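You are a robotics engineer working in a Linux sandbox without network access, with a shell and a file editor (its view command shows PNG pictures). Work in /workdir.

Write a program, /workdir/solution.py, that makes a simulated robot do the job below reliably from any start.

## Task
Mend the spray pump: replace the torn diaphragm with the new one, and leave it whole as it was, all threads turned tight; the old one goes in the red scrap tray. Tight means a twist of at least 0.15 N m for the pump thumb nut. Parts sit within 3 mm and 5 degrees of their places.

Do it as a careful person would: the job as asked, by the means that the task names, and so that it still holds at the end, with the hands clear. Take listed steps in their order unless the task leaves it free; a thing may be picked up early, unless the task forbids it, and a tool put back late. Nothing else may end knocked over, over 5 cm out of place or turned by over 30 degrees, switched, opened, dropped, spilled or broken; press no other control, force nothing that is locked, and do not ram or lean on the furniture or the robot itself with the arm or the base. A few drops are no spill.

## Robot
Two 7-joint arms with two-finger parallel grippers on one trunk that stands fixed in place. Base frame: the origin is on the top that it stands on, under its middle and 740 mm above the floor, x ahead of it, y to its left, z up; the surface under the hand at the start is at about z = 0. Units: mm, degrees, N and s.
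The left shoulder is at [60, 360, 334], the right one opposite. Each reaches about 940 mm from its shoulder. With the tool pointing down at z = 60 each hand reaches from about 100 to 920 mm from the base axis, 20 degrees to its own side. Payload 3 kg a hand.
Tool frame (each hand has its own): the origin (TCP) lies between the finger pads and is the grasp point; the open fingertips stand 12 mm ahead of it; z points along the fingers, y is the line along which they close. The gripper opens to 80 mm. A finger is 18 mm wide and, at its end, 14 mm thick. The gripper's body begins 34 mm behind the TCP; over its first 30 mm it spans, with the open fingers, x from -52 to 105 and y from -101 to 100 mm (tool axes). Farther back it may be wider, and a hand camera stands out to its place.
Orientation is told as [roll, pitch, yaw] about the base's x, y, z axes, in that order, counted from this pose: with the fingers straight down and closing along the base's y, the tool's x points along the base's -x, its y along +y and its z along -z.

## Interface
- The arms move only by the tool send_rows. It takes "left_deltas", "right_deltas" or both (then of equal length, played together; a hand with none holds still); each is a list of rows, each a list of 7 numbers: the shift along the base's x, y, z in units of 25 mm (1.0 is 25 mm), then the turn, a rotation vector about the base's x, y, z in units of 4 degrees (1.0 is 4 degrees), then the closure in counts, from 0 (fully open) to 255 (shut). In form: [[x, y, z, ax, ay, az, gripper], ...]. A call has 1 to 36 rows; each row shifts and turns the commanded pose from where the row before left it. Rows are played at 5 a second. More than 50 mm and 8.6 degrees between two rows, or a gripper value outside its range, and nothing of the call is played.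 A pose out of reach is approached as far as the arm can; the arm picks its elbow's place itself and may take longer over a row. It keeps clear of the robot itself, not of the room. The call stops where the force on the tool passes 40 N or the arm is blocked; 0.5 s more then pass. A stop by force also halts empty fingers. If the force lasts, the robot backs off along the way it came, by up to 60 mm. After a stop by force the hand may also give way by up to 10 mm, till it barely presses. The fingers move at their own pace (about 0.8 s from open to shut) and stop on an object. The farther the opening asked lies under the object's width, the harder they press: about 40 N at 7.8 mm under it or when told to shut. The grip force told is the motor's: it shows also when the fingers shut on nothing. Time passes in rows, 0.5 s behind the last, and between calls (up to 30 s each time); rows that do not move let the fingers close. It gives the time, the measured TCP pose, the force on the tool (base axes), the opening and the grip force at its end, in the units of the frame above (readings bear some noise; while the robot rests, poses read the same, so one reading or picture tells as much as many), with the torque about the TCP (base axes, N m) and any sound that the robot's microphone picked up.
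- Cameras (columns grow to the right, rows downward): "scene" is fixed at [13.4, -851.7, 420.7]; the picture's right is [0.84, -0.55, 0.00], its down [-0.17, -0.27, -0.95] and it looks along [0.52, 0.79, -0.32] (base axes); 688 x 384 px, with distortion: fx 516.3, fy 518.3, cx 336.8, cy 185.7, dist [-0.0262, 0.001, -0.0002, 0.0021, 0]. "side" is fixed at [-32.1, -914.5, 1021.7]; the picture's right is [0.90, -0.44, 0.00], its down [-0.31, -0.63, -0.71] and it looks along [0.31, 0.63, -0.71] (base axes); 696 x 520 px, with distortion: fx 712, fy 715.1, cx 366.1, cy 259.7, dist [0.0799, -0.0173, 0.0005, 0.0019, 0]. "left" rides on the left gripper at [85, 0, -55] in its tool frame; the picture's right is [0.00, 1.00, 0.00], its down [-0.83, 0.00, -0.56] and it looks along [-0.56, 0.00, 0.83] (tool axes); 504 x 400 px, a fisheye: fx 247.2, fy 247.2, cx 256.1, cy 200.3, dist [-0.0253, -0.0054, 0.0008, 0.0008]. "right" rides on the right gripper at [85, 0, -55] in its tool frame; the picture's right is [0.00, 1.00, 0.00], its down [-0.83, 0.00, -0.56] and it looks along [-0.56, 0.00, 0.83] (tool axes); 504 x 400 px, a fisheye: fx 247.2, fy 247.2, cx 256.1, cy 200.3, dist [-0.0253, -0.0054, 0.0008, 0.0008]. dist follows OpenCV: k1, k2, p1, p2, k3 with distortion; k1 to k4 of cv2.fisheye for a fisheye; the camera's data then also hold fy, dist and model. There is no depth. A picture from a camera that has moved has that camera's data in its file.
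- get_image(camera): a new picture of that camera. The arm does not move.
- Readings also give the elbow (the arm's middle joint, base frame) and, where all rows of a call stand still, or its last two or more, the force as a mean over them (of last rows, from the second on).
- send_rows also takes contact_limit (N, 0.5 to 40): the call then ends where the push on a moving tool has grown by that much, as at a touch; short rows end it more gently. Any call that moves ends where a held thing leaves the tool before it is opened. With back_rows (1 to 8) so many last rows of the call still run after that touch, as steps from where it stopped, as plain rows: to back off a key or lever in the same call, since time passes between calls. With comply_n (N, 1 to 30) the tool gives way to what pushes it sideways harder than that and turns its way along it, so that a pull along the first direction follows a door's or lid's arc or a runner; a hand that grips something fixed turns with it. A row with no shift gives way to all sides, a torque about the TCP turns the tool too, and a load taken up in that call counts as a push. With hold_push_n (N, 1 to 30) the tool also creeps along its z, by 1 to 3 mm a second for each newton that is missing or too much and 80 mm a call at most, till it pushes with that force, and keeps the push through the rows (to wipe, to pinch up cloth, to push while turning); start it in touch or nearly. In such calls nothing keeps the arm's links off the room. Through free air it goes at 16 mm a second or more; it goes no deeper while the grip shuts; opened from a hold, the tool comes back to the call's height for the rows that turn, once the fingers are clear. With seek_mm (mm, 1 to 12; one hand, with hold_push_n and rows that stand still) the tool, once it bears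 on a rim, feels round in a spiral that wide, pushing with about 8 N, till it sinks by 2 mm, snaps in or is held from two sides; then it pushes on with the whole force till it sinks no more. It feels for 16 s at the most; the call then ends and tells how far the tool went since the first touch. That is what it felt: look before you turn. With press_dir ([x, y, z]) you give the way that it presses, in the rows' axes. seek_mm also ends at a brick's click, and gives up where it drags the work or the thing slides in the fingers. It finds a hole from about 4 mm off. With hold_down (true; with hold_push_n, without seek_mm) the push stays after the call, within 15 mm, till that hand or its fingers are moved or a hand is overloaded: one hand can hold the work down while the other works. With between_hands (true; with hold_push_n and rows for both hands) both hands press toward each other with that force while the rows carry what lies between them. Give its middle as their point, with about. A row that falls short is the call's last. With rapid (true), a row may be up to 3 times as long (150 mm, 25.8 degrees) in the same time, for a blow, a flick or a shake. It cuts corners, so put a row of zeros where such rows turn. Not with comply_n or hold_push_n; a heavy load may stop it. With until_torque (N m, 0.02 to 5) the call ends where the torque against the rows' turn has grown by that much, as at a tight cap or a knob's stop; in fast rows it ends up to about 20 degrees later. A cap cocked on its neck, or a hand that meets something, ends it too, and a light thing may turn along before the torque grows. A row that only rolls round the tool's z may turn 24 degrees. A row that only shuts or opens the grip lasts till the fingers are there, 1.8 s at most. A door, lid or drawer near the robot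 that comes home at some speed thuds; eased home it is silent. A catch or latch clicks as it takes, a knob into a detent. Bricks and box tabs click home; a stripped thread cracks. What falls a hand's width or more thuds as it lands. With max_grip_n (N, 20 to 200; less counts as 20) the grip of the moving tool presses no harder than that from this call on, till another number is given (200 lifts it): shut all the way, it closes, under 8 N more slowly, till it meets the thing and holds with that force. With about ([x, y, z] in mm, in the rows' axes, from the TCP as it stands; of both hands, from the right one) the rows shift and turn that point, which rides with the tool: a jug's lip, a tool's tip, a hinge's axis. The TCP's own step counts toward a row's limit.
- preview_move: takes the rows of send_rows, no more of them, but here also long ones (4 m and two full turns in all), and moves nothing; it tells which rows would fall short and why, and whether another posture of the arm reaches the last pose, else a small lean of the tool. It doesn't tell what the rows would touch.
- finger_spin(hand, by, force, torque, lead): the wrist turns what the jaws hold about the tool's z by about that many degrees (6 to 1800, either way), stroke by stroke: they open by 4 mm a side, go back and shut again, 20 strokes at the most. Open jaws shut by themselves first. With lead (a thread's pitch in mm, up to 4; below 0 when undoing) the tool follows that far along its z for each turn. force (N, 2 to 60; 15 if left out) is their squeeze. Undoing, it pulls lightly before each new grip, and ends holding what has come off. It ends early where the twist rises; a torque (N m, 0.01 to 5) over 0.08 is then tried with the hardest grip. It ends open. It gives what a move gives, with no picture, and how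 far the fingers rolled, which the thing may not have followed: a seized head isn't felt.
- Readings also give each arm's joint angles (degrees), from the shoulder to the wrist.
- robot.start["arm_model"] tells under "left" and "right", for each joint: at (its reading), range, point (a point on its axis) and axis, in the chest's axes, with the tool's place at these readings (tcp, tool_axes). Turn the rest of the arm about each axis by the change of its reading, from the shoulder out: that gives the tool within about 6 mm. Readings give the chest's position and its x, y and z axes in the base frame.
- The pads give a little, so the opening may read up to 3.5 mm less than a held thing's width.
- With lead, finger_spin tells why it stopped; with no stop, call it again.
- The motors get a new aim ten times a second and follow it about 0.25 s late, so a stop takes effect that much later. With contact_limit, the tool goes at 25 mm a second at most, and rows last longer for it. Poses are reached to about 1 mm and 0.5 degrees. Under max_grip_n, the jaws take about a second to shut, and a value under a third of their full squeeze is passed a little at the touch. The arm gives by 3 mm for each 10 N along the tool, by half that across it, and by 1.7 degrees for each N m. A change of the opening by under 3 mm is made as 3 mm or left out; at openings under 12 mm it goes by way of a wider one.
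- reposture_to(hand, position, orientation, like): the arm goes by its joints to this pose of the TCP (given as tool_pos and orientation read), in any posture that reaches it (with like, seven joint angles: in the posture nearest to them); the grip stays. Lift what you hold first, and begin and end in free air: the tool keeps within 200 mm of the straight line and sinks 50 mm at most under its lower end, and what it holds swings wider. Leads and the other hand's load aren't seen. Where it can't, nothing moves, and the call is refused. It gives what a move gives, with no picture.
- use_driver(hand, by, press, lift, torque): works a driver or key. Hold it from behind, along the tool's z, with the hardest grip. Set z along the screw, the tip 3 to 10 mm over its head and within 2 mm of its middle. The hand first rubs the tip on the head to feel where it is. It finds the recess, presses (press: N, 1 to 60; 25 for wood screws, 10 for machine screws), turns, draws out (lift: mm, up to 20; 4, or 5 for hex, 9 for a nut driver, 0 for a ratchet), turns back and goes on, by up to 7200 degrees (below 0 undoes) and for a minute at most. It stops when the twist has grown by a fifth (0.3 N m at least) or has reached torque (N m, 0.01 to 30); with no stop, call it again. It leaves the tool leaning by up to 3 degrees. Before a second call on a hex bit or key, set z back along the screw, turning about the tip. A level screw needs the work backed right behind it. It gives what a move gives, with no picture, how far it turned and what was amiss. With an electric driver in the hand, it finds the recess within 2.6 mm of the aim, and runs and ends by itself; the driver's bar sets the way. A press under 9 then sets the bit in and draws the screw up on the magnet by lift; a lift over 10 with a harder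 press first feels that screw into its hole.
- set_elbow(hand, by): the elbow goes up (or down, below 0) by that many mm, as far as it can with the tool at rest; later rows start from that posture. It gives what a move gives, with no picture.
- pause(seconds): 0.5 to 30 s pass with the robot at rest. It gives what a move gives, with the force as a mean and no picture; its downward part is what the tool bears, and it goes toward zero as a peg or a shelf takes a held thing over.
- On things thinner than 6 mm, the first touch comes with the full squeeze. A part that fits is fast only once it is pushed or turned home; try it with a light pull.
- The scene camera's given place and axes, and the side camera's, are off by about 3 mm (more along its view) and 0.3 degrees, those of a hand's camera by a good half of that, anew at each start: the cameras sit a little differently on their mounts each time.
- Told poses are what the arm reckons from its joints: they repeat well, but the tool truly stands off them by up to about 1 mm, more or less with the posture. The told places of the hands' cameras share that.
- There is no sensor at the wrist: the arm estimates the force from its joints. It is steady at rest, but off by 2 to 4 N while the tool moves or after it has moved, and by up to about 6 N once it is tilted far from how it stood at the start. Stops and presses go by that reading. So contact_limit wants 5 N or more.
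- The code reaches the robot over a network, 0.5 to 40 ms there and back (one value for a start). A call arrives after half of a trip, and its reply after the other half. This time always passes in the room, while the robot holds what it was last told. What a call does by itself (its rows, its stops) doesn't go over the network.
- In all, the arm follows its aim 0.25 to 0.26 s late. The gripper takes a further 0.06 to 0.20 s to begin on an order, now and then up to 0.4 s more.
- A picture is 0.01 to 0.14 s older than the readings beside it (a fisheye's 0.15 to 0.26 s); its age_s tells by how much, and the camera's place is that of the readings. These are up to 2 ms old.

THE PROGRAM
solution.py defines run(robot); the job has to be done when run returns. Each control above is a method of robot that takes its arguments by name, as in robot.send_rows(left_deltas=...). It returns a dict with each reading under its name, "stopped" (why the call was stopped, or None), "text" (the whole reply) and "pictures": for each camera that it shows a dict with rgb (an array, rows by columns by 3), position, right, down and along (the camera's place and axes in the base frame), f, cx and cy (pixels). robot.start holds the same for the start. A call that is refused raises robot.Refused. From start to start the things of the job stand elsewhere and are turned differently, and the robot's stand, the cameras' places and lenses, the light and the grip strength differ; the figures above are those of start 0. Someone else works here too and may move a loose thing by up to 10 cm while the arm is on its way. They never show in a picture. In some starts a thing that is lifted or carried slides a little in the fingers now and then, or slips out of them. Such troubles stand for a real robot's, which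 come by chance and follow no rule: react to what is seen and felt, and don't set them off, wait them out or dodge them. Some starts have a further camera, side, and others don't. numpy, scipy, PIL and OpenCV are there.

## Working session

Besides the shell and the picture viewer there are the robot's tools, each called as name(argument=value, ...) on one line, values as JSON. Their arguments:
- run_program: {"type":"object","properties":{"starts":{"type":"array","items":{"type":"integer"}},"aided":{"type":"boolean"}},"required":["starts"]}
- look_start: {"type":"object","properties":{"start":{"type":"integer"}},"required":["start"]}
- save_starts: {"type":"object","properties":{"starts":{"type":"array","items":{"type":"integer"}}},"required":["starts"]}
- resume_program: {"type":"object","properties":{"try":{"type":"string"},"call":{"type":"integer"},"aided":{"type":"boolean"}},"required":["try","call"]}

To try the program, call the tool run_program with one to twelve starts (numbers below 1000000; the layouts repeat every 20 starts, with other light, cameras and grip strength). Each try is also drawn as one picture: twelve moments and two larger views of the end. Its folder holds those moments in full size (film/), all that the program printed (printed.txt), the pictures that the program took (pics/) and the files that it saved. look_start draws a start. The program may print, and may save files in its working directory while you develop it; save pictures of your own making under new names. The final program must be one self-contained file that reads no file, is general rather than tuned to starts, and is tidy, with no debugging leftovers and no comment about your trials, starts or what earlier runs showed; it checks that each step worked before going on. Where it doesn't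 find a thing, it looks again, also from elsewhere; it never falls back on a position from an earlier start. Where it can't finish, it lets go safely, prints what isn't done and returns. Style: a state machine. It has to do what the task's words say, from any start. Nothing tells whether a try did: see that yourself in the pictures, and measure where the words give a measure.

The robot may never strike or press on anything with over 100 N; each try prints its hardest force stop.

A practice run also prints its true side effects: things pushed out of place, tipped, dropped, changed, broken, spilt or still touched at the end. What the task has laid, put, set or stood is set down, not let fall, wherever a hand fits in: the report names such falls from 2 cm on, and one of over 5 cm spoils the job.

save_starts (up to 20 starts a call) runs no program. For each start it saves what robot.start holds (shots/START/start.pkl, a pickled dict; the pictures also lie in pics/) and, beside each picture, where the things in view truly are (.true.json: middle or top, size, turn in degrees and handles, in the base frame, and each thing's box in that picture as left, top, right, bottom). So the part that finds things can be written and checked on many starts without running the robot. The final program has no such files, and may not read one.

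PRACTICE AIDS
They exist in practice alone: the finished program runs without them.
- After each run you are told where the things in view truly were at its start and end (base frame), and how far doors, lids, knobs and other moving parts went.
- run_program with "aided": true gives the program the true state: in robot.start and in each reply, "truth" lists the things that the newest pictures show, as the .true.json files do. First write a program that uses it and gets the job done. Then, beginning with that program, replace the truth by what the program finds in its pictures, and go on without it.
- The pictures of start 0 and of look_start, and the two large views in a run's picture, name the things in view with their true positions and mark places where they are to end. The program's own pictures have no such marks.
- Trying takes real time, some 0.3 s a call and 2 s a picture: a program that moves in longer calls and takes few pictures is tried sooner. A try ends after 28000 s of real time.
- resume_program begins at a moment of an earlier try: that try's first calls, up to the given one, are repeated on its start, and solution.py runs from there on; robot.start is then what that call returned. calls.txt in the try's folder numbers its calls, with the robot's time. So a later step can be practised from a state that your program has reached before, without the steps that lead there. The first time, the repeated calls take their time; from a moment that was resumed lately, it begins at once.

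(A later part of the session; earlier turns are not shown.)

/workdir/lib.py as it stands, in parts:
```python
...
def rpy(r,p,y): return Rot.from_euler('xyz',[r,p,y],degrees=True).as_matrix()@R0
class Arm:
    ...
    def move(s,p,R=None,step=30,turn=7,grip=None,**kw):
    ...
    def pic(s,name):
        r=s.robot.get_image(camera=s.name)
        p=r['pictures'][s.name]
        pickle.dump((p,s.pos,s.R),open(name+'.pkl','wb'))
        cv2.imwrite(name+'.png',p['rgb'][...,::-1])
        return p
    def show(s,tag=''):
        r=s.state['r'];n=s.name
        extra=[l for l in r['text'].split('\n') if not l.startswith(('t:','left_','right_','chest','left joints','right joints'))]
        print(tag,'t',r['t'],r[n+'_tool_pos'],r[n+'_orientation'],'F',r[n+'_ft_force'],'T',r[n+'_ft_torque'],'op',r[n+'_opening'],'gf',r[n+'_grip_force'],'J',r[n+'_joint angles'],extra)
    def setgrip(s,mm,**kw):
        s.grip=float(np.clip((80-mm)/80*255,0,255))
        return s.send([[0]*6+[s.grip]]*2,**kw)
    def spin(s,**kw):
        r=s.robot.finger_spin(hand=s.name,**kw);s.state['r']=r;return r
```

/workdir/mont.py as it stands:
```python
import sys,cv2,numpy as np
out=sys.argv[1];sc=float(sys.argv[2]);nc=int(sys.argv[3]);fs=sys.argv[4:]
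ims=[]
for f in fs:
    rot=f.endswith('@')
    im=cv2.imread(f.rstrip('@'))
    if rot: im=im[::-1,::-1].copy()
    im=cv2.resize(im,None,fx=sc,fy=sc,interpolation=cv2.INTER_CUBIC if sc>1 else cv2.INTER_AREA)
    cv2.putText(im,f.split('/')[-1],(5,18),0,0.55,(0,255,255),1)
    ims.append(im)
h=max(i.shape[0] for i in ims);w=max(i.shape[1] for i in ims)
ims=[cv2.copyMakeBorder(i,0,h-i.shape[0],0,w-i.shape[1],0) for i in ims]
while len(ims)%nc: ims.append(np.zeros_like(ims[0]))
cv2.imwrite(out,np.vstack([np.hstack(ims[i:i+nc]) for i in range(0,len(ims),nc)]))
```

View /workdir/v/a.png

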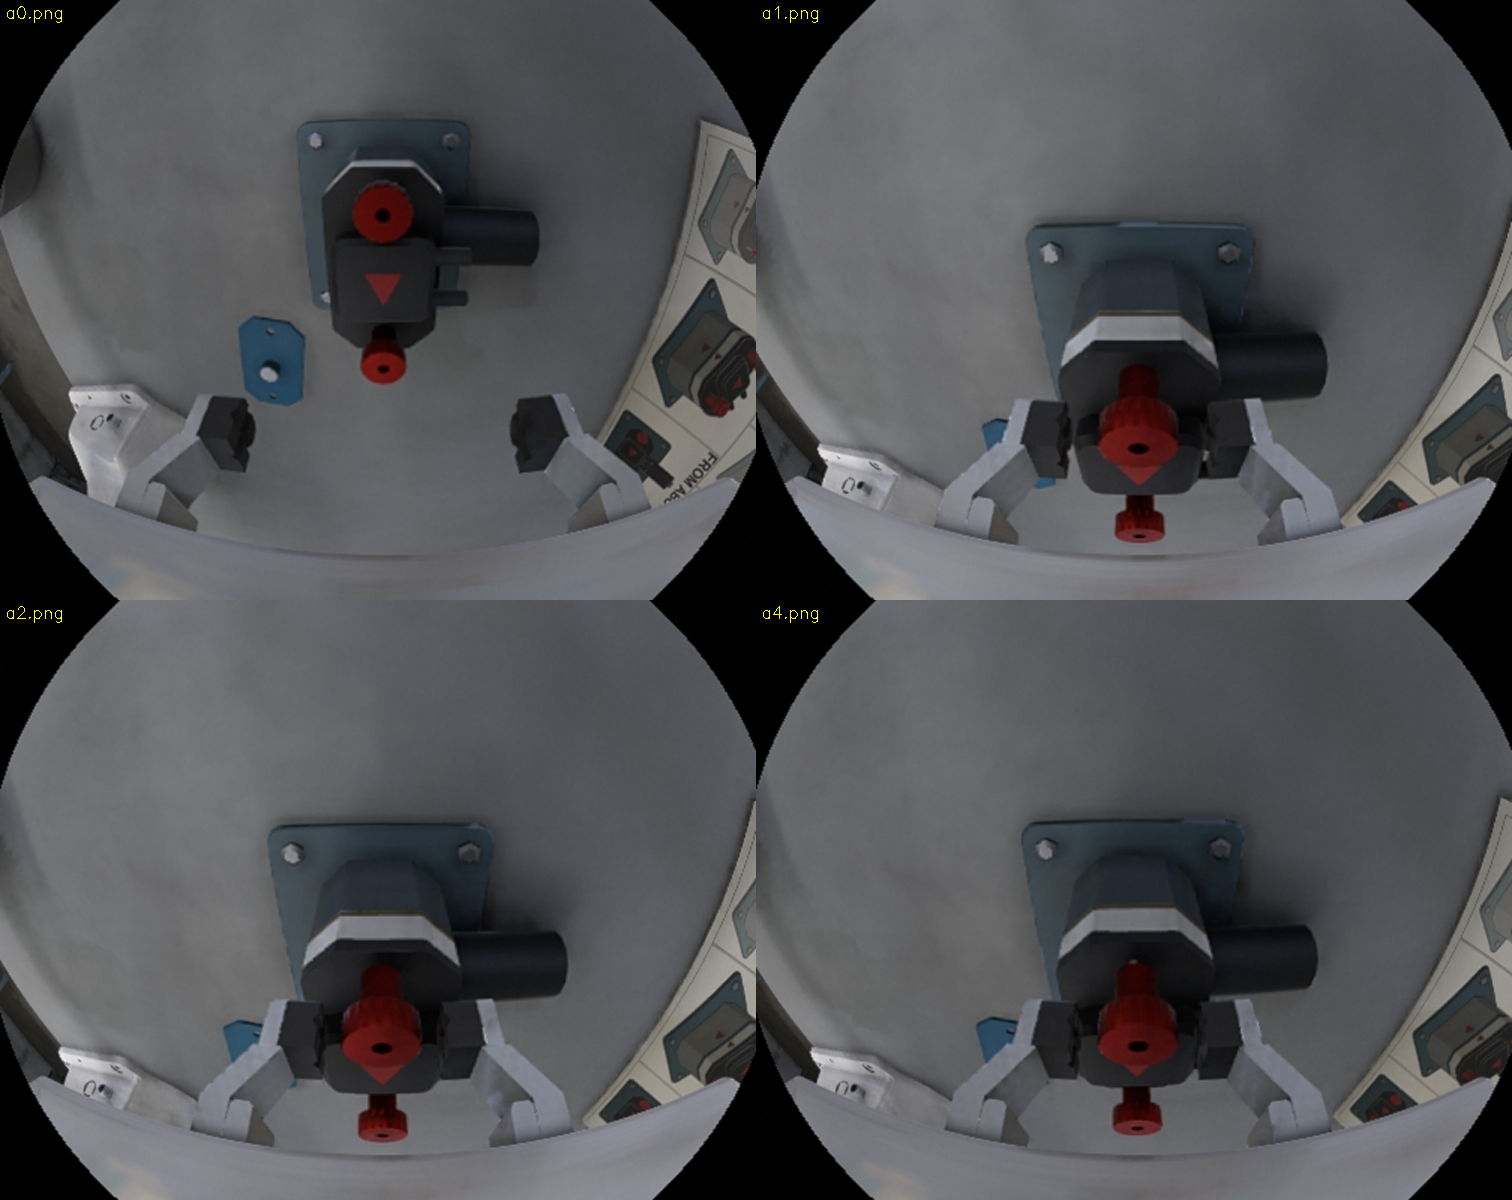

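```bash
cd /workdir; cat lib.py > solution.py; cat >> solution.py <<'E'
def run(robot):
    st={'r':robot.start}
    A=Arm(robot,'right',st); L=Arm(robot,'left',st)
    D=rpy(0,0,-90)
    L.grip=(80-34)/80*255
    L.move([330,-62,95],D);L.show('re')
    for i in range(3):
        r=L.spin(by=-1080,force=30,lead=-0.8);L.show('spin');L.pic('b%d'%i)
        if r['left_grip_force']>5: break
    L.grip=255
    L.move([330,-62,130],D,step=8,max_grip_n=30);L.show('up');L.pic('b4')
    L.move([330,40,130],D);L.show('over');L.pic('b5')
    L.move([330,40,40],D);L.show('over');L.pic('b6')
    L.move([330,40,20],D,step=2,contact_limit=5);L.show('down');L.pic('b7')
    L.setgrip(40)
    L.move([330,40,130],D);L.pic('b8')
    L.move([330,-138,120],D);L.pic('b9')
    L.move([330,-138,90],D,step=10,contact_limit=8);L.show('down')
    for i in range(3):
        r=L.spin(by=-1800,force=30,torque=1.0 if i==0 else 0.07,lead=-0.8);L.show('spin');L.pic('c%d'%i)
        if r['left_grip_force']>5: break
    L.grip=255
    L.move([330,-138,130],D,step=8,max_grip_n=30);L.show('up');L.pic('c4')
E
```

```text
(no output)
```

resume_program(try="003_start0", call=14)

```text
start 0: the program ran to its end; ended at 447 s after 25 calls; force stops 0; side effects: none; picture: runs/004_start0/film.png
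truly, at the start (base frame, mm): new diaphragm middle [237.0, -223.0, 7.0], turned -100.0 degrees; valve plate middle [330.0, -100.0, 51.0], turned -90.0 degrees; pump head middle [336.0, -100.0, 67.0], turned -90.0 degrees; pump thumb nut middle [330.0, -62.0, 76.0], turned -90.0 degrees; pump thumb nut middle [330.0, -138.0, 76.0], turned -90.0 degrees; torn diaphragm middle [330.0, -100.0, 48.0], turned -90.0 degrees; red scrap tray top [350.0, 280.0, 4.0], turned -90.0 degrees; pump leaflet middle [670.0, -202.0, 133.0], turned -87.0 degrees
truly, at the end (base frame, mm): new diaphragm middle [237.0, -223.0, 7.0], turned -100.0 degrees; valve plate middle [330.0, -100.0, 51.0], turned -90.0 degrees; pump head middle [337.0, -99.0, 67.0], turned -90.0 degrees; pump thumb nut middle [330.0, 40.0, 14.0], turned 85.0 degrees; pump thumb nut middle [330.0, -138.0, 81.0], turned -167.0 degrees; torn diaphragm middle [330.0, -100.0, 49.0], turned -90.0 degrees; red scrap tray top [350.0, 280.0, 4.0], turned -90.0 degrees; pump leaflet middle [670.0, -202.0, 133.0], turned -87.0 degrees; scrap tray middle [350.0, 280.0, 11.0], turned -90.0 degrees
.6, -61.8, 95.0] [-0.1, -0.1, -90.2] F [1.3, -1.6, -1.2] T [0.04, -0.02, -0.05] op 34.1 gf 0.0 J [61.5, 17.0, -3.8, 137.2, 3.0, 25.8, -35.0] []
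spin t 228.1 [329.9, -61.7, 101.0] [0.2, 0.0, 80.0] F [-0.2, -1.2, -0.2] T [0.1, -0.15, 0.05] op 21.1 gf 27.2 J [96.5, 20.7, -36.5, 136.2, 25.6, 29.5, 119.2] ['fingers rolled: -710.0', 'strokes: 5', 'stopped: it has come off its thread and is still held']
up t 233.7 [330.3, -61.9, 131.8] [0.1, 0.0, -89.8] F [0.6, -0.4, -0.1] T [-0.01, -0.05, 0.11] op 21.1 gf 26.7 J [69.6, 12.1, -11.8, 137.4, 4.6, 30.8, -35.7] []
over t 235.0 [329.1, 40.4, 129.7] [-0.2, 0.0, -89.8] F [-0.2, -1.8, -0.1] T [-0.01, -0.21, -0.09] op 21.1 gf 27.4 J [64.6, 1.5, -14.6, 153.0, 1.1, 25.7, -40.8] []
over t 236.2 [329.6, 39.6, 39.8] [0.1, -0.1, -90.2] F [-1.1, -2.1, 0.4] T [0.05, -0.33, 0.07] op 21.1 gf 26.9 J [63.5, 18.7, -10.1, 150.5, 16.4, 11.4, -52.4] []
STOP stopped in row 8 (left hand): the force on the tool changed by as much as was asked; the commanded pose now lies on the row's line, as far along as the tool got
down t 238.3 [330.3, 39.8, 28.3] [0.0, 0.0, -90.2] F [-0.6, -2.7, 0.1] T [0.3, -0.27, -0.03] op 21.1 gf 26.7 J [61.9, 21.0, -8.3, 149.8, 17.5, 9.8, -53.4] ["stopped in row 8 (left hand): the force on the tool changed by as much as was asked; the commanded pose now lies on the row's line, as far along as the tool got"]
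down t 244.3 [330.7, -137.6, 89.7] [-0.1, 0.1, -89.6] F [-0.2, -0.9, 0.9] T [0.22, -0.19, 0.08] op 40.0 gf 0.0 J [72.9, 26.0, -11.0, 123.4, 9.2, 31.5, -34.5] []
spin t 308.1 [329.8, -138.3, 90.7] [0.5, -0.1, 71.1] F [-0.4, -1.7, -1.0] T [0.26, -0.15, -0.01] op 34.4 gf 0.1 J [85.7, 27.9, -23.4, 122.6, 20.1, 33.6, 118.9] ['fingers rolled: -880.0', 'strokes: 6']
spin t 374.7 [330.0, -138.4, 92.7] [-0.3, 1.2, -49.8] F [0.2, -2.1, -1.0] T [0.17, -0.16, -0.09] op 34.4 gf 0.1 J [59.1, 25.4, 2.3, 122.8, -0.8, 32.9, 12.1] ['fingers rolled: -600.0', 'strokes: 6']
spin t 443.9 [329.7, -138.2, 93.9] [0.9, 0.1, 70.7] F [0.2, -2.0, -0.7] T [0.23, -0.15, 0.01] op 34.4 gf 0.0 J [84.4, 27.3, -22.3, 122.6, 19.4, 34.1, 118.7] ['fingers rolled: -660.0', 'strokes: 9']
STOP stopped in row 14 (left hand): the held thing left the tool; the commanded pose is now the measured one
up t 447.4 [329.2, -138.5, 115.3] [0.4, 0.4, -22.1] F [-0.2, -3.5, -2.1] T [0.42, -0.14, 0.01] op 0.0 gf 30.7 J [70.7, 22.7, -8.9, 123.3, 6.0, 34.9, 35.4] ['stopped in row 14 (left hand): the held thing left the tool; the commanded pose is now the measured one']
```

```bash
cd /workdir; tail -12 runs/004_start0/calls.txt; D=runs/004_start0; python3 mont.py v/a.png 1.5 2 $D/b4.png $D/b7.png $D/b8.png $D/b9.png
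```

```text
28 240.8 s get_image
29 242.5 s send_rows
30 242.5 s get_image
31 244.3 s send_rows
32 308.1 s finger_spin
33 308.1 s get_image
34 374.7 s finger_spin
35 374.7 s get_image
36 443.9 s finger_spin
37 444.0 s get_image
38 447.4 s send_rows
39 447.4 s get_image
```

View /workdir/v/a.png

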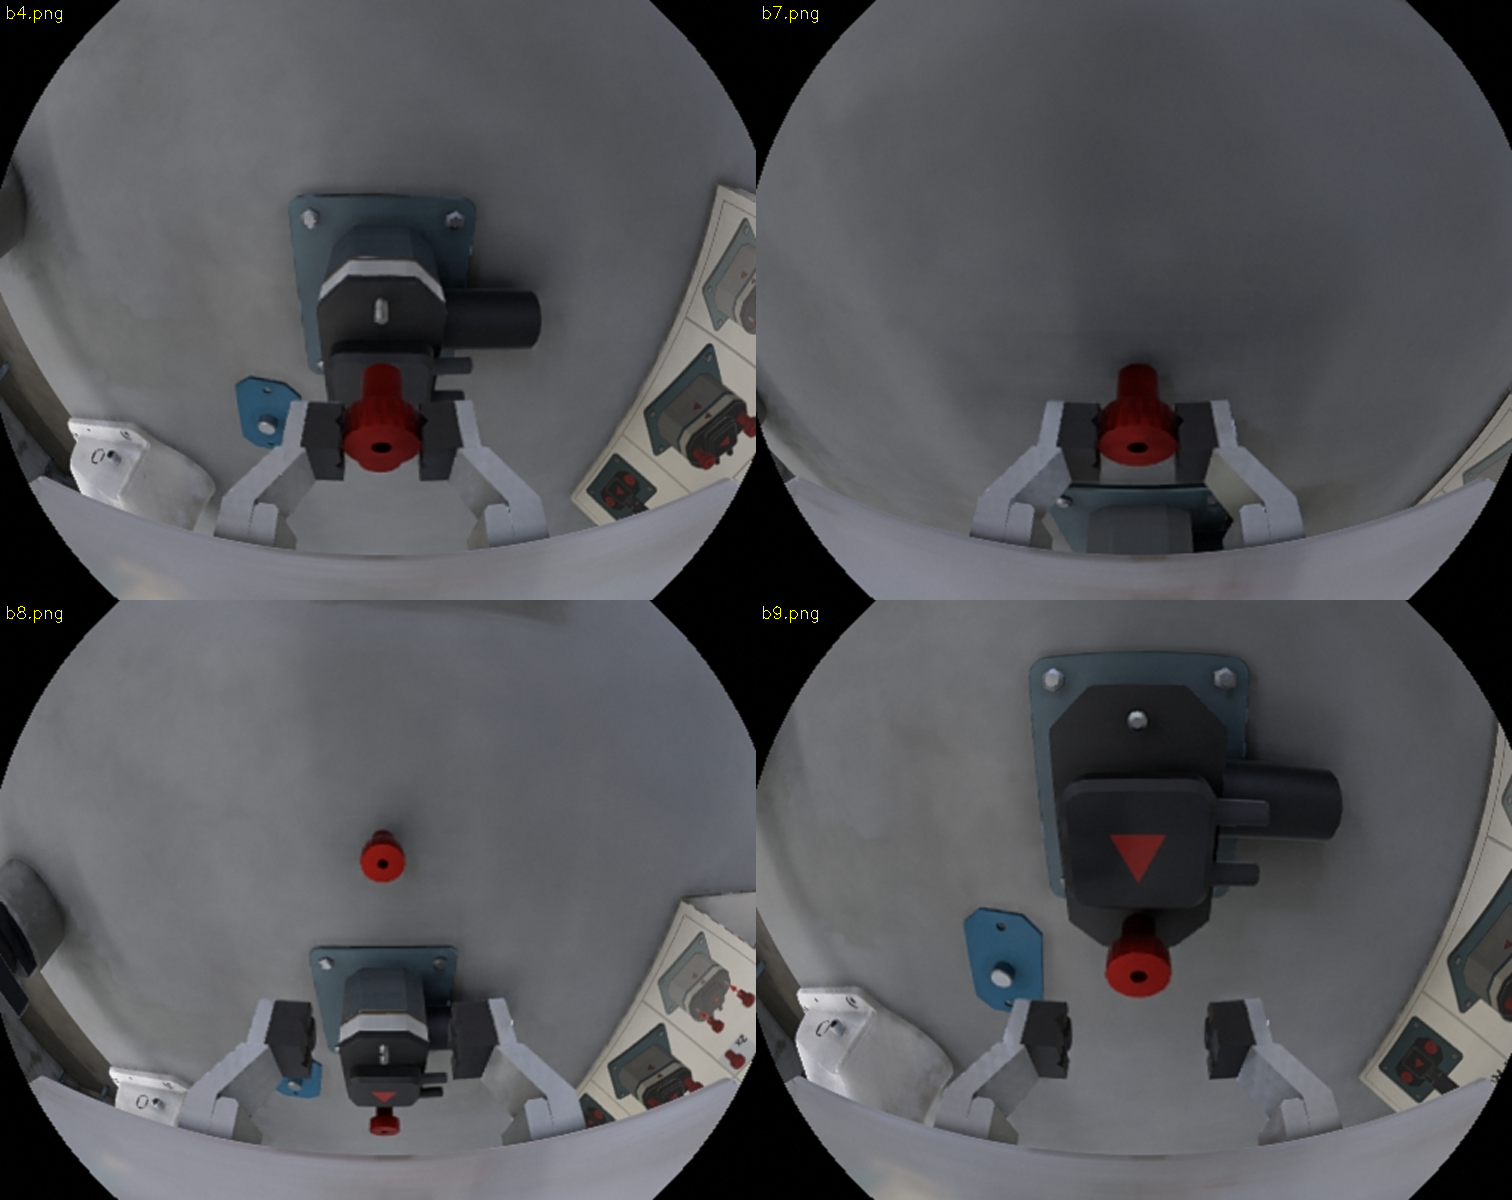

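```bash
cd /workdir; cat lib.py > solution.py; cat >> solution.py <<'E'
def run(robot):
    st={'r':robot.start}
    A=Arm(robot,'right',st); L=Arm(robot,'left',st)
    D=rpy(0,0,-90)
    L.grip=(80-34)/80*255
    L.move([330,-138,94],D);L.show('re')
    for i in range(3):
        r=L.spin(by=-1080,force=30,lead=-0.8);L.show('spin')
        if r['left_grip_force']>5: break
    L.grip=255
    L.move([330,-138,115],step=8,max_grip_n=30);L.show('up')
    L.move([330,-138,125],D)
    L.move([380,40,125],D)
    L.move([380,40,40],D)
    L.move([380,40,20],D,step=2,contact_limit=5);L.show('down')
    L.setgrip(40)
    L.move([380,40,130],D)
    L.move([330,-100,130],D,grip=0);L.pic('h0')
    L.move([330,-100,77],D,step=10,contact_limit=8);L.show('down');L.pic('h1')
    L.move([330,-100,70],D,step=10,contact_limit=8);L.show('down');L.pic('h2')
    L.setgrip(0,max_grip_n=30);L.show('grip');L.pic('h3')
    L.move([330,-100,110],D,step=5);L.show('up');L.pic('h4')
    L.move([230,60,110],D)
    L.move([230,60,25],D)
    L.move([230,60,5],D,step=2,contact_limit=5);L.show('down')
    L.setgrip(80)
    L.move([230,60,100],D);L.pic('h5')
    L.move([330,-100,120],D);L.pic('v0')
    L.move([330,-100,59],D,step=10,contact_limit=8);L.show('down');L.pic('v1')
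    L.setgrip(0,max_grip_n=30);L.show('grip');L.pic('v2')
    L.move([330,-100,110],D,step=5);L.show('up');L.pic('v3')
    L.move([460,140,110],D)
    L.move([460,140,25],D)
    L.move([460,140,5],D,step=2,contact_limit=5);L.show('down')
    L.setgrip(80)
    L.move([460,140,100],D);L.pic('v4')
    L.move([330,-100,120],D);L.pic('o0')
    L.setgrip(35)
    L.move([330,-100,58],D,step=10,contact_limit=8);L.show('down');L.pic('o1')
    L.setgrip(0,max_grip_n=30);L.show('grip');L.pic('o2')
    L.move([330,-100,110],D,step=5);L.show('up');L.pic('o3')
    L.move([330,-100,140],D);L.pic('o4')
    L.move([350,280,140],D)
    L.move([350,280,35],D);L.show('tray')
    L.move([350,280,5],D,step=2,contact_limit=5);L.show('down')
    L.setgrip(40)
    L.move([350,280,100],D);L.pic('o5')
    L.move([330,-100,120],D);L.pic('e0')
    L.move([330,-140,110],D);L.pic('e1')
    L.move([330,-100,110],rpy(0,0,0));L.pic('e2')
    L.move([370,-100,110],rpy(0,0,0));L.pic('e3')
    L.move([330,-100,90],rpy(0,-25,0));L.pic('e4')
    L.move([330,-100,120],D)
E
```

```text
(no output)
```

resume_program(try="004_start0", call=37)

```text
start 0: the program ran to its end; ended at 542 s after 67 calls; force stops 0; side effects: none; picture: runs/005_start0/film.png
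truly, at the start (base frame, mm): new diaphragm middle [237.0, -223.0, 7.0], turned -100.0 degrees; valve plate middle [330.0, -100.0, 51.0], turned -90.0 degrees; pump head middle [336.0, -100.0, 67.0], turned -90.0 degrees; pump thumb nut middle [330.0, -62.0, 76.0], turned -90.0 degrees; pump thumb nut middle [330.0, -138.0, 76.0], turned -90.0 degrees; torn diaphragm middle [330.0, -100.0, 48.0], turned -90.0 degrees; red scrap tray top [350.0, 280.0, 4.0], turned -90.0 degrees; pump leaflet middle [670.0, -202.0, 133.0], turned -87.0 degrees
truly, at the end (base frame, mm): new diaphragm middle [237.0, -223.0, 7.0], turned -100.0 degrees; valve plate middle [460.0, 140.0, 6.0], turned -90.0 degrees; pump head middle [227.0, 59.0, 10.0], turned -90.0 degrees; pump thumb nut middle [330.0, 40.0, 14.0], turned 85.0 degrees; pump thumb nut middle [380.0, 40.0, 14.0], turned -112.0 degrees; torn diaphragm middle [350.0, 280.0, 11.0], turned -90.0 degrees; red scrap tray top [350.0, 280.0, 4.0], turned -90.0 degrees; pump leaflet middle [670.0, -202.0, 133.0], turned -87.0 degrees; scrap tray middle [350.0, 280.0, 11.0], turned -90.0 degrees
asked; the commanded pose now lies on the row's line, as far along as the tool got
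down t 486.1 [230.4, 59.2, 21.6] [-0.2, -0.3, -89.9] F [-0.1, -1.6, -0.1] T [0.25, -0.04, 0.03] op 62.6 gf 27.5 J [60.9, 17.1, 1.0, 162.4, 6.5, 0.4, -34.6] ["stopped in row 4 (left hand): the force on the tool changed by as much as was asked; the commanded pose now lies on the row's line, as far along as the tool got"]
down t 493.2 [330.4, -99.7, 59.4] [0.1, -0.1, -90.0] F [0.2, -1.7, 0.2] T [0.18, 0.01, 0.05] op 79.7 gf 0.0 J [64.6, 25.9, -4.5, 129.9, 4.7, 24.3, -33.7] []
grip t 495.2 [330.4, -99.7, 59.4] [0.1, -0.1, -90.0] F [0.3, -1.8, 0.2] T [0.18, -0.01, 0.07] op 53.3 gf 27.1 J [64.6, 25.9, -4.5, 129.9, 4.7, 24.2, -33.7] []
up t 497.9 [329.8, -99.7, 109.7] [-0.3, 0.1, -90.0] F [-0.3, -1.7, -1.5] T [0.12, -0.02, 0.03] op 53.3 gf 26.5 J [64.6, 18.9, -4.8, 130.7, 3.4, 30.7, -32.9] []
STOP stopped in row 7 (left hand): the force on the tool changed by as much as was asked; the commanded pose now lies on the row's line, as far along as the tool got
down t 503.6 [460.3, 139.9, 14.7] [0.2, -0.2, -89.9] F [1.0, -0.9, 0.9] T [0.13, -0.02, 0.04] op 53.3 gf 26.8 J [38.5, 26.3, -6.8, 142.5, 15.5, 11.5, -72.7] ["stopped in row 7 (left hand): the force on the tool changed by as much as was asked; the commanded pose now lies on the row's line, as far along as the tool got"]
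down t 513.8 [330.3, -100.8, 58.3] [0.3, 0.1, -90.0] F [-0.4, -1.3, 0.9] T [0.09, -0.06, 0.17] op 35.3 gf 0.0 J [64.2, 26.1, -4.1, 129.7, 3.7, 24.2, -32.9] []
grip t 515.5 [330.4, -100.6, 58.3] [0.1, -0.3, -90.1] F [-0.3, -0.2, -0.2] T [0.08, -0.06, 0.06] op 14.9 gf 27.6 J [63.7, 26.1, -3.7, 129.9, 4.0, 23.9, -33.4] []
up t 518.3 [330.6, -99.4, 110.5] [0.1, 0.1, -89.6] F [-0.8, -2.5, -1.2] T [0.13, -0.25, -0.05] op 14.9 gf 27.5 J [64.0, 18.8, -4.3, 130.8, 2.4, 30.6, -31.8] []
tray t 523.9 [349.7, 279.6, 35.0] [0.0, -0.1, -90.2] F [-1.3, -2.4, 1.1] T [0.23, -0.11, 0.1] op 14.9 gf 27.1 J [31.3, 12.3, -3.0, 167.0, 48.7, 1.0, -110.5] []
STOP stopped in row 10 (left hand): the force on the tool changed by as much as was asked; the commanded pose now lies on the row's line, as far along as the tool got
down t 526.5 [350.0, 279.3, 20.2] [0.0, -0.1, -89.7] F [-0.2, -1.2, 0.4] T [0.02, -0.21, 0.01] op 14.9 gf 26.7 J [21.5, 16.8, 7.4, 164.8, 55.0, -2.5, -116.1] ["stopped in row 10 (left hand): the force on the tool changed by as much as was asked; the commanded pose now lies on the row's line, as far along as the tool got"]
```

```bash
cd /workdir; D=runs/005_start0; head -8 $D/printed.txt | cut -c1-250; python3 mont.py v/a.png 1.05 3 $D/h{0,1,3,4,5}.png $D/v{0,2,3,4}.png;  python3 mont.py v/b.png 1.05 3 $D/o{0,2,3,5}.png $D/e{0,1,2,3,4}.png
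```

```text
re t 449.1 [330.0, -138.4, 94.0] [0.2, -0.2, -90.5] F [0.8, -1.6, -0.4] T [0.11, -0.03, 0.01] op 34.4 gf 0.1 J [57.3, 25.0, 4.1, 123.8, -3.4, 31.1, -26.5] []
spin t 457.7 [329.9, -138.2, 99.0] [-0.1, 0.3, 69.8] F [1.3, -2.2, -1.7] T [0.1, 0.1, 0.04] op 20.1 gf 27.5 J [91.8, 28.0, -29.4, 122.9, 24.5, 34.4, 114.5] ['fingers rolled: -160.0', 'strokes: 2', 'stopped: it has come off its thread and is still hel
up t 458.8 [330.0, -138.0, 115.0] [0.0, 0.3, 69.8] F [-0.3, -1.7, -0.7] T [0.22, -0.06, 0.04] op 20.1 gf 28.3 J [95.8, 26.9, -33.8, 123.1, 25.3, 36.6, 114.0] []
STOP stopped in row 9 (left hand): the force on the tool changed by as much as was asked; the commanded pose now lies on the row's line, as far along as the tool got
down t 469.4 [379.9, 40.1, 26.2] [-0.1, 0.1, -89.8] F [0.5, -1.5, -0.5] T [0.14, -0.05, 0.08] op 20.1 gf 27.7 J [54.0, 23.8, -6.7, 143.8, 12.0, 12.9, -53.7] ["stopped in row 9 (left hand): the force on the tool changed by as much as was asked; the co
STOP stopped in row 6 (left hand): the force on the tool changed by as much as was asked; the commanded pose now lies on the row's line, as far along as the tool got
down t 476.4 [330.4, -100.6, 83.2] [0.1, -0.1, -89.7] F [-1.2, -3.1, 0.5] T [0.32, -0.29, 0.01] op 80.0 gf 0.1 J [65.7, 22.6, -5.7, 130.3, 4.7, 27.1, -33.4] ["stopped in row 6 (left hand): the force on the tool changed by as much as was asked; the co
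down t 477.5 [329.8, -99.3, 70.4] [-0.2, -0.2, -90.1] F [0.8, -2.0, 0.3] T [0.23, 0.18, 0.1] op 80.0 gf 0.1 J [64.9, 24.3, -4.9, 130.3, 5.3, 25.5, -34.5] []
```

View /workdir/v/a.png

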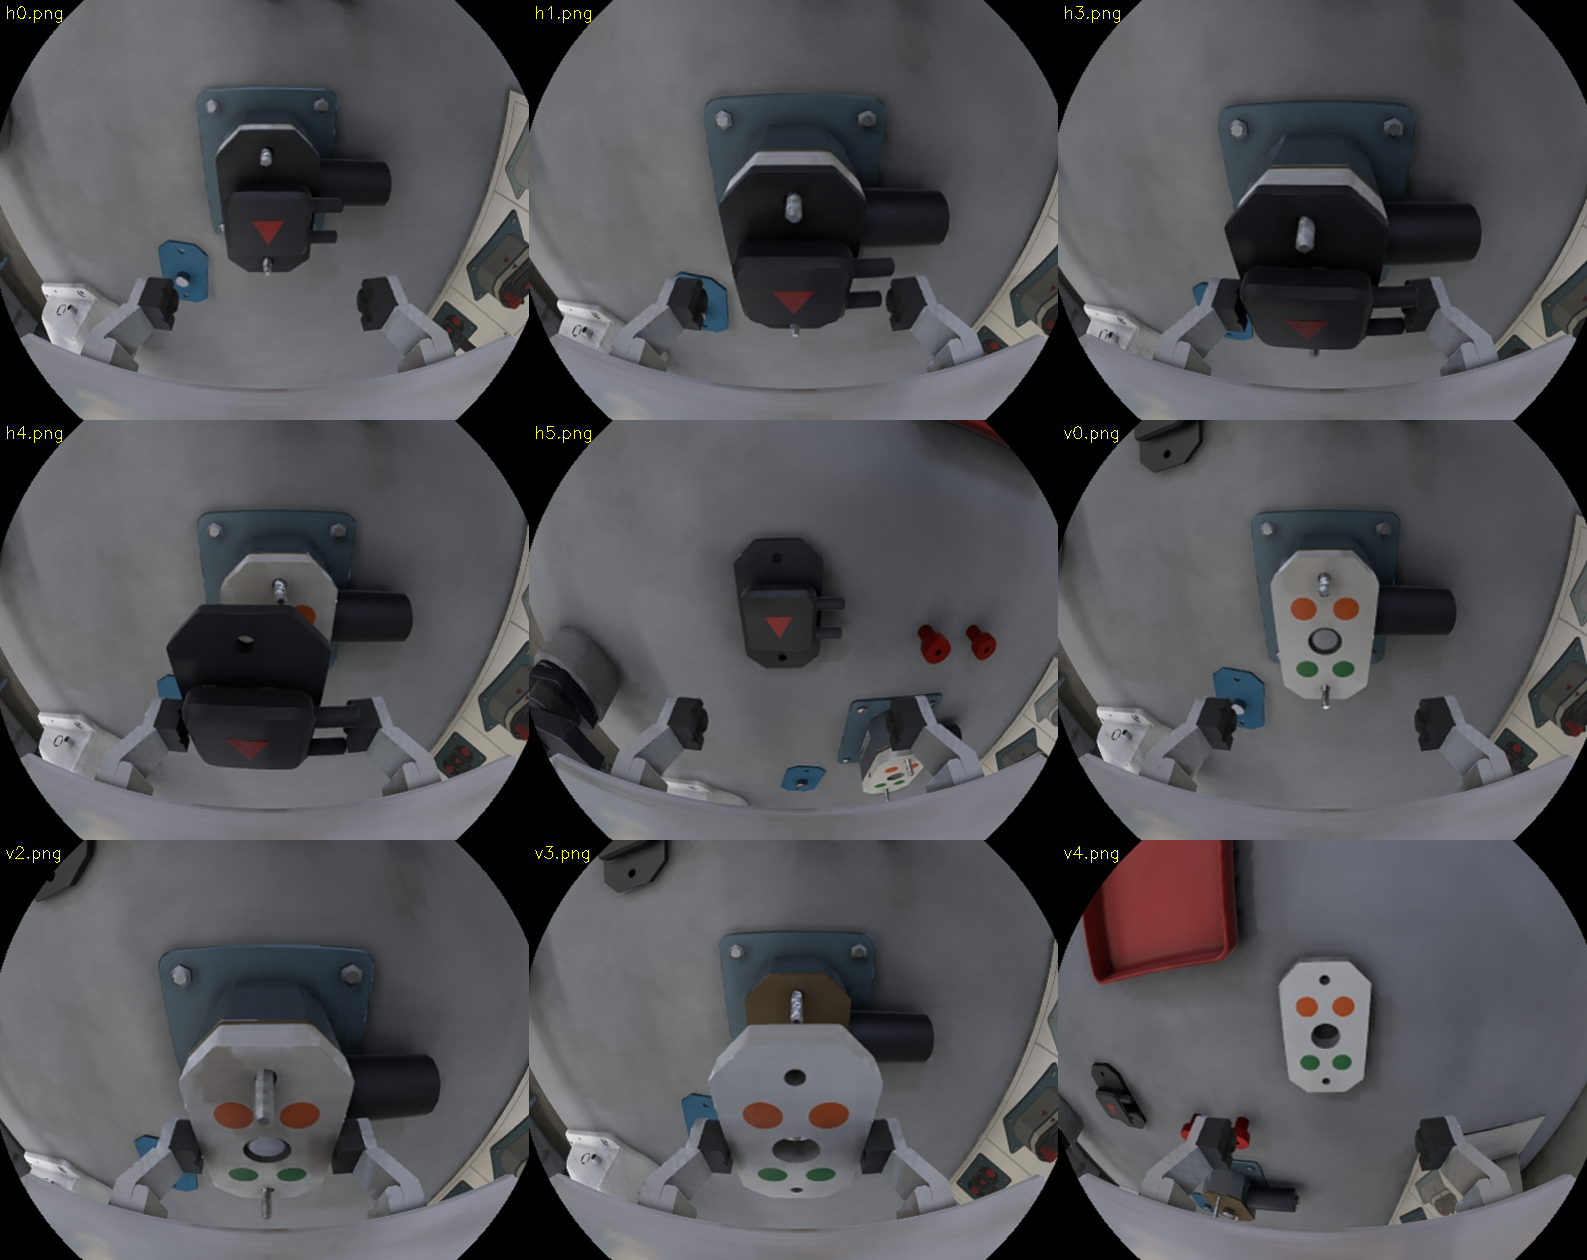

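View /workdir/v/b.png

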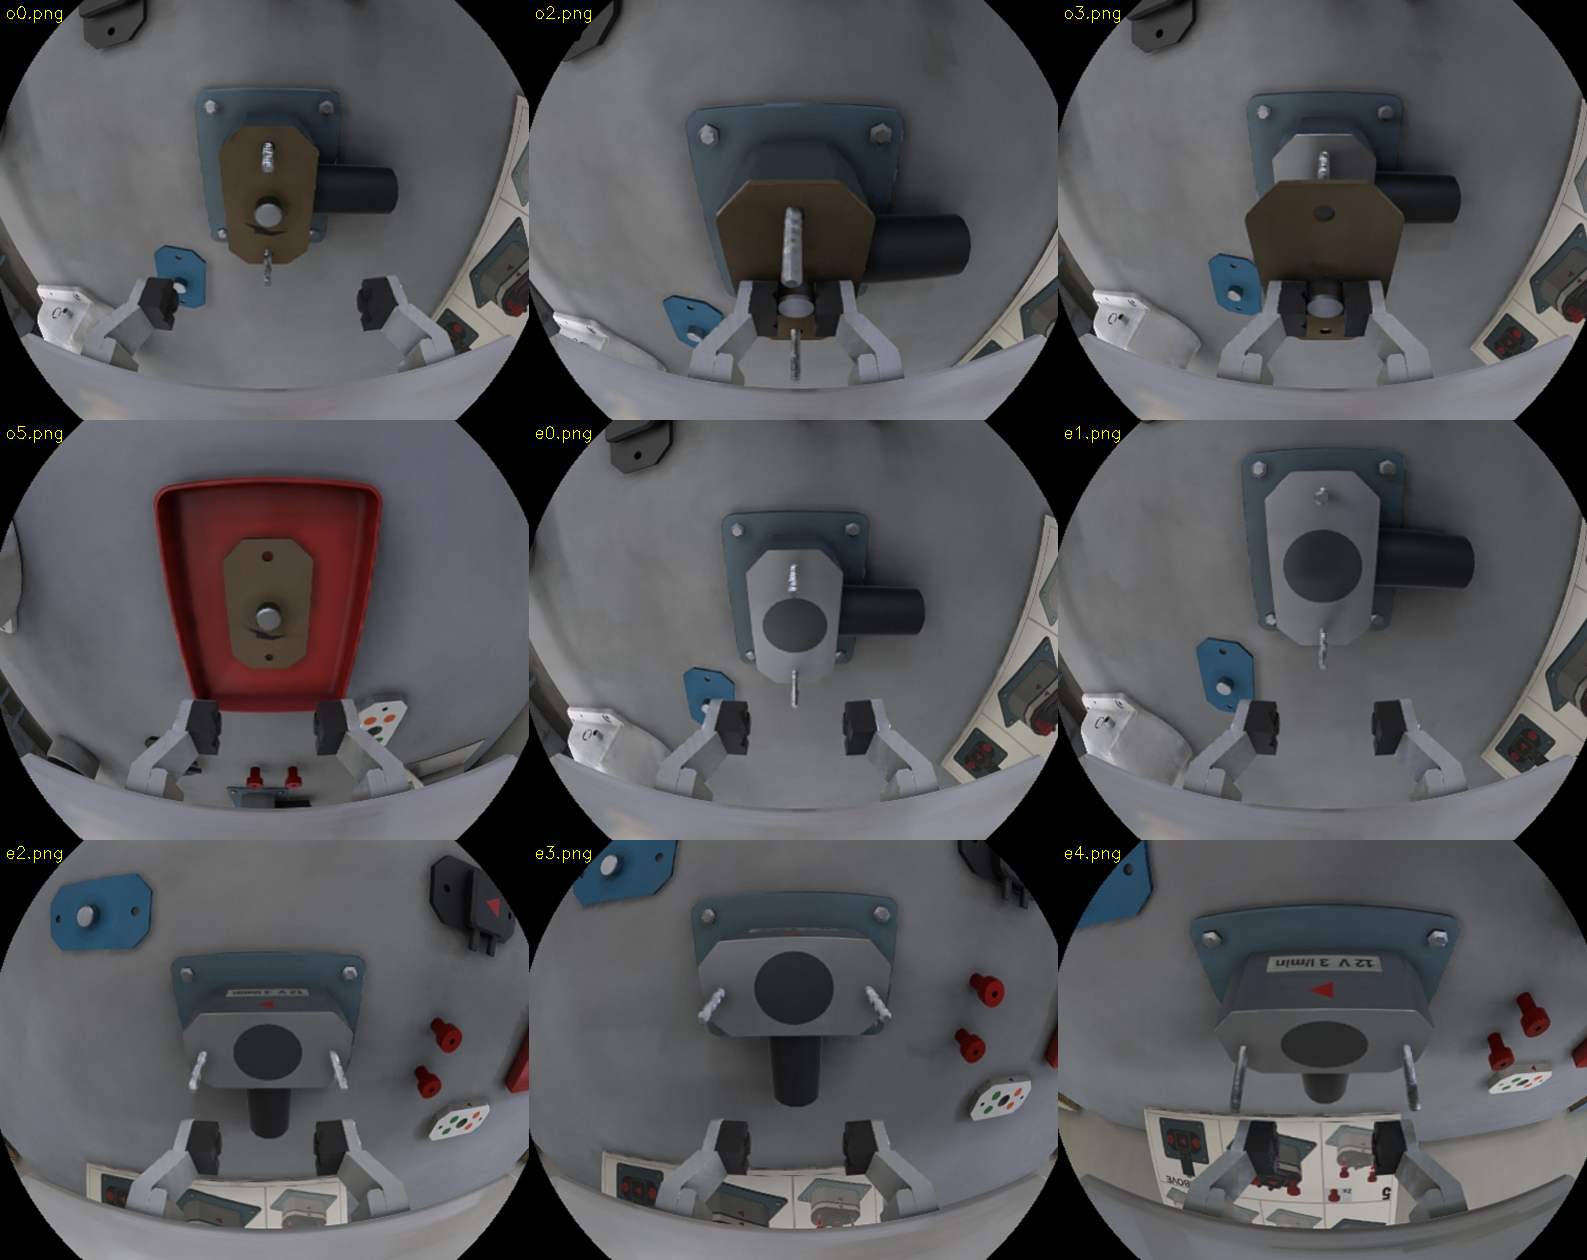

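```bash
cd /workdir; cat > crop.py <<'E'
import sys,cv2,numpy as np
out=sys.argv[1];sc=float(sys.argv[2]);nc=int(sys.argv[3]);ims=[]
for a in sys.argv[4:]:
    f,x0,y0,x1,y1=a.split(':');x0,y0,x1,y1=map(int,(x0,y0,x1,y1))
    im=cv2.imread(f)[y0:y1,x0:x1]
    im=(255*(im/255.)**0.6).astype(np.uint8)
    im=cv2.resize(im,None,fx=sc,fy=sc,interpolation=cv2.INTER_CUBIC)
    for x in range((x0+9)//10*10,x1,10):
        X=int((x-x0+.5)*sc);cv2.line(im,(X,0),(X,6),(0,255,255))
        if x%20==0: cv2.putText(im,str(x),(X-12,18),0,0.35,(0,255,255))
    for y in range((y0+9)//10*10,y1,10):
        Y=int((y-y0+.5)*sc);cv2.line(im,(0,Y),(6,Y),(0,255,255))
        if y%20==0: cv2.putText(im,str(y),(8,Y+4),0,0.35,(0,255,255))
    ims.append(im)
h=max(i.shape[0] for i in ims);w=max(i.shape[1] for i in ims)
ims=[cv2.copyMakeBorder(i,0,h-i.shape[0],0,w-i.shape[1],0) for i in ims]
while len(ims)%nc: ims.append(np.zeros_like(ims[0]))
cv2.imwrite(out,np.vstack([np.hstack(ims[i:i+nc]) for i in range(0,len(ims),nc)]))
E
D=runs/005_start0; python3 crop.py v/a.png 4 2 $D/v4.png:90:240:270:350 $D/h4.png:150:230:360:350 runs/004_start0/b4.png:165:230:345:340 $D/o3.png:165:230:345:340 $D/e3.png:165:230:345:340 $D/h3.png:150:230:360:350
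```

```text
(no output)
```

View /workdir/v/a.png

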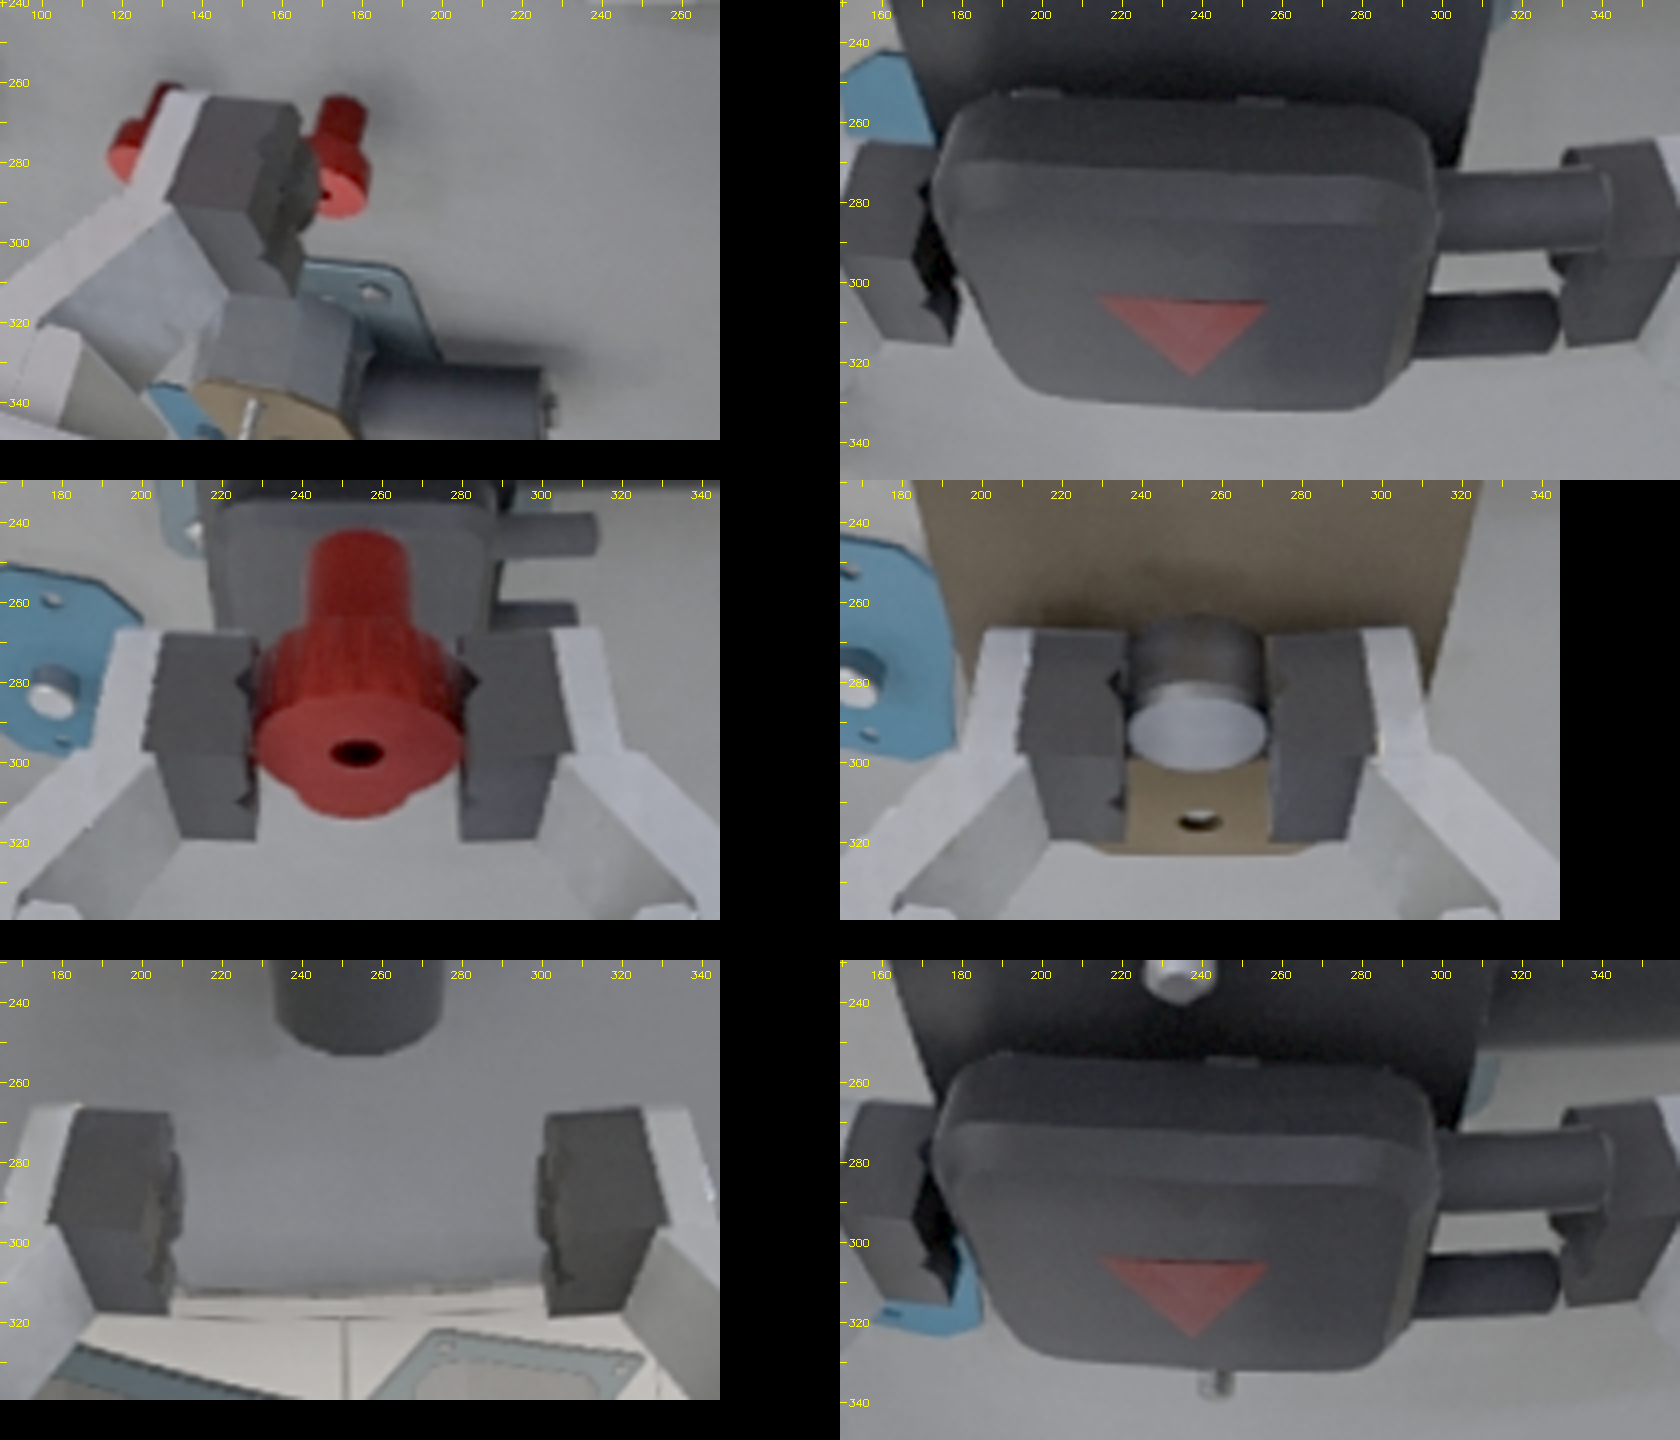

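```bash
cd /workdir; cat > geo.py <<'E'
import numpy as np,cv2,pickle
def proj(p,X):
    X=np.asarray(X,float)-p['position']
    x=X@p['right'];y=X@p['down'];z=X@p['along']
    r=np.hypot(x,y)+1e-9;t=np.arctan2(r,z);k=p['dist'];t2=t*t
    td=t*(1+t2*(k[0]+t2*(k[1]+t2*(k[2]+t2*k[3]))))
    return np.stack([p['cx']+p['f']*td*x/r,p['cy']+p['fy']*td*y/r],-1)
def ortho(p,c,z,half=(60,60),s=6,gamma=0.6,grid=True):
    a=(np.arange(2*half[0]*s)+.5)/s-half[0];b=(np.arange(2*half[1]*s)+.5)/s-half[1]
    A,B=np.meshgrid(a,b)
    X=np.stack([c[0]-B,c[1]-A,np.full_like(A,z)],-1)
    uv=proj(p,X).astype(np.float32)
    im=cv2.remap(np.ascontiguousarray(p['rgb'][...,::-1]),uv[...,0],uv[...,1],cv2.INTER_CUBIC)
    im=(255*(im/255.)**gamma).astype(np.uint8)
    if grid:
        for i in range(-half[0]//10*10,half[0],10):
            for j in range(-half[1]//10*10,half[1],10):
                cv2.circle(im,(int((i+half[0])*s),int((j+half[1])*s)),2 if i==0 or j==0 else 1,(0,255,255),-1)
    return im
def load(f): return pickle.load(open(f+'.pkl','rb'))[0]
E
cat > t2.py <<'E'
from geo import *
D='runs/005_start0/'
L=[(D+'v0',(330,-100),57),(D+'o0',(330,-100),45),(D+'e1',(330,-100),42),(D+'h0',(330,-100),63),(D+'h0',(330,-100),77),('runs/002_start0/p2',(330,-100),70),(D+'e3',(330,-100),5),(D+'v4',(460,140),12)]
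ims=[ortho(load(f),c,z,(65,50),5) for f,c,z in L]
cv2.imwrite('v/a.png',np.vstack([np.hstack(ims[i:i+2]) for i in range(0,8,2)]))
E
python3 t2.py
```

```text
(no output)
```

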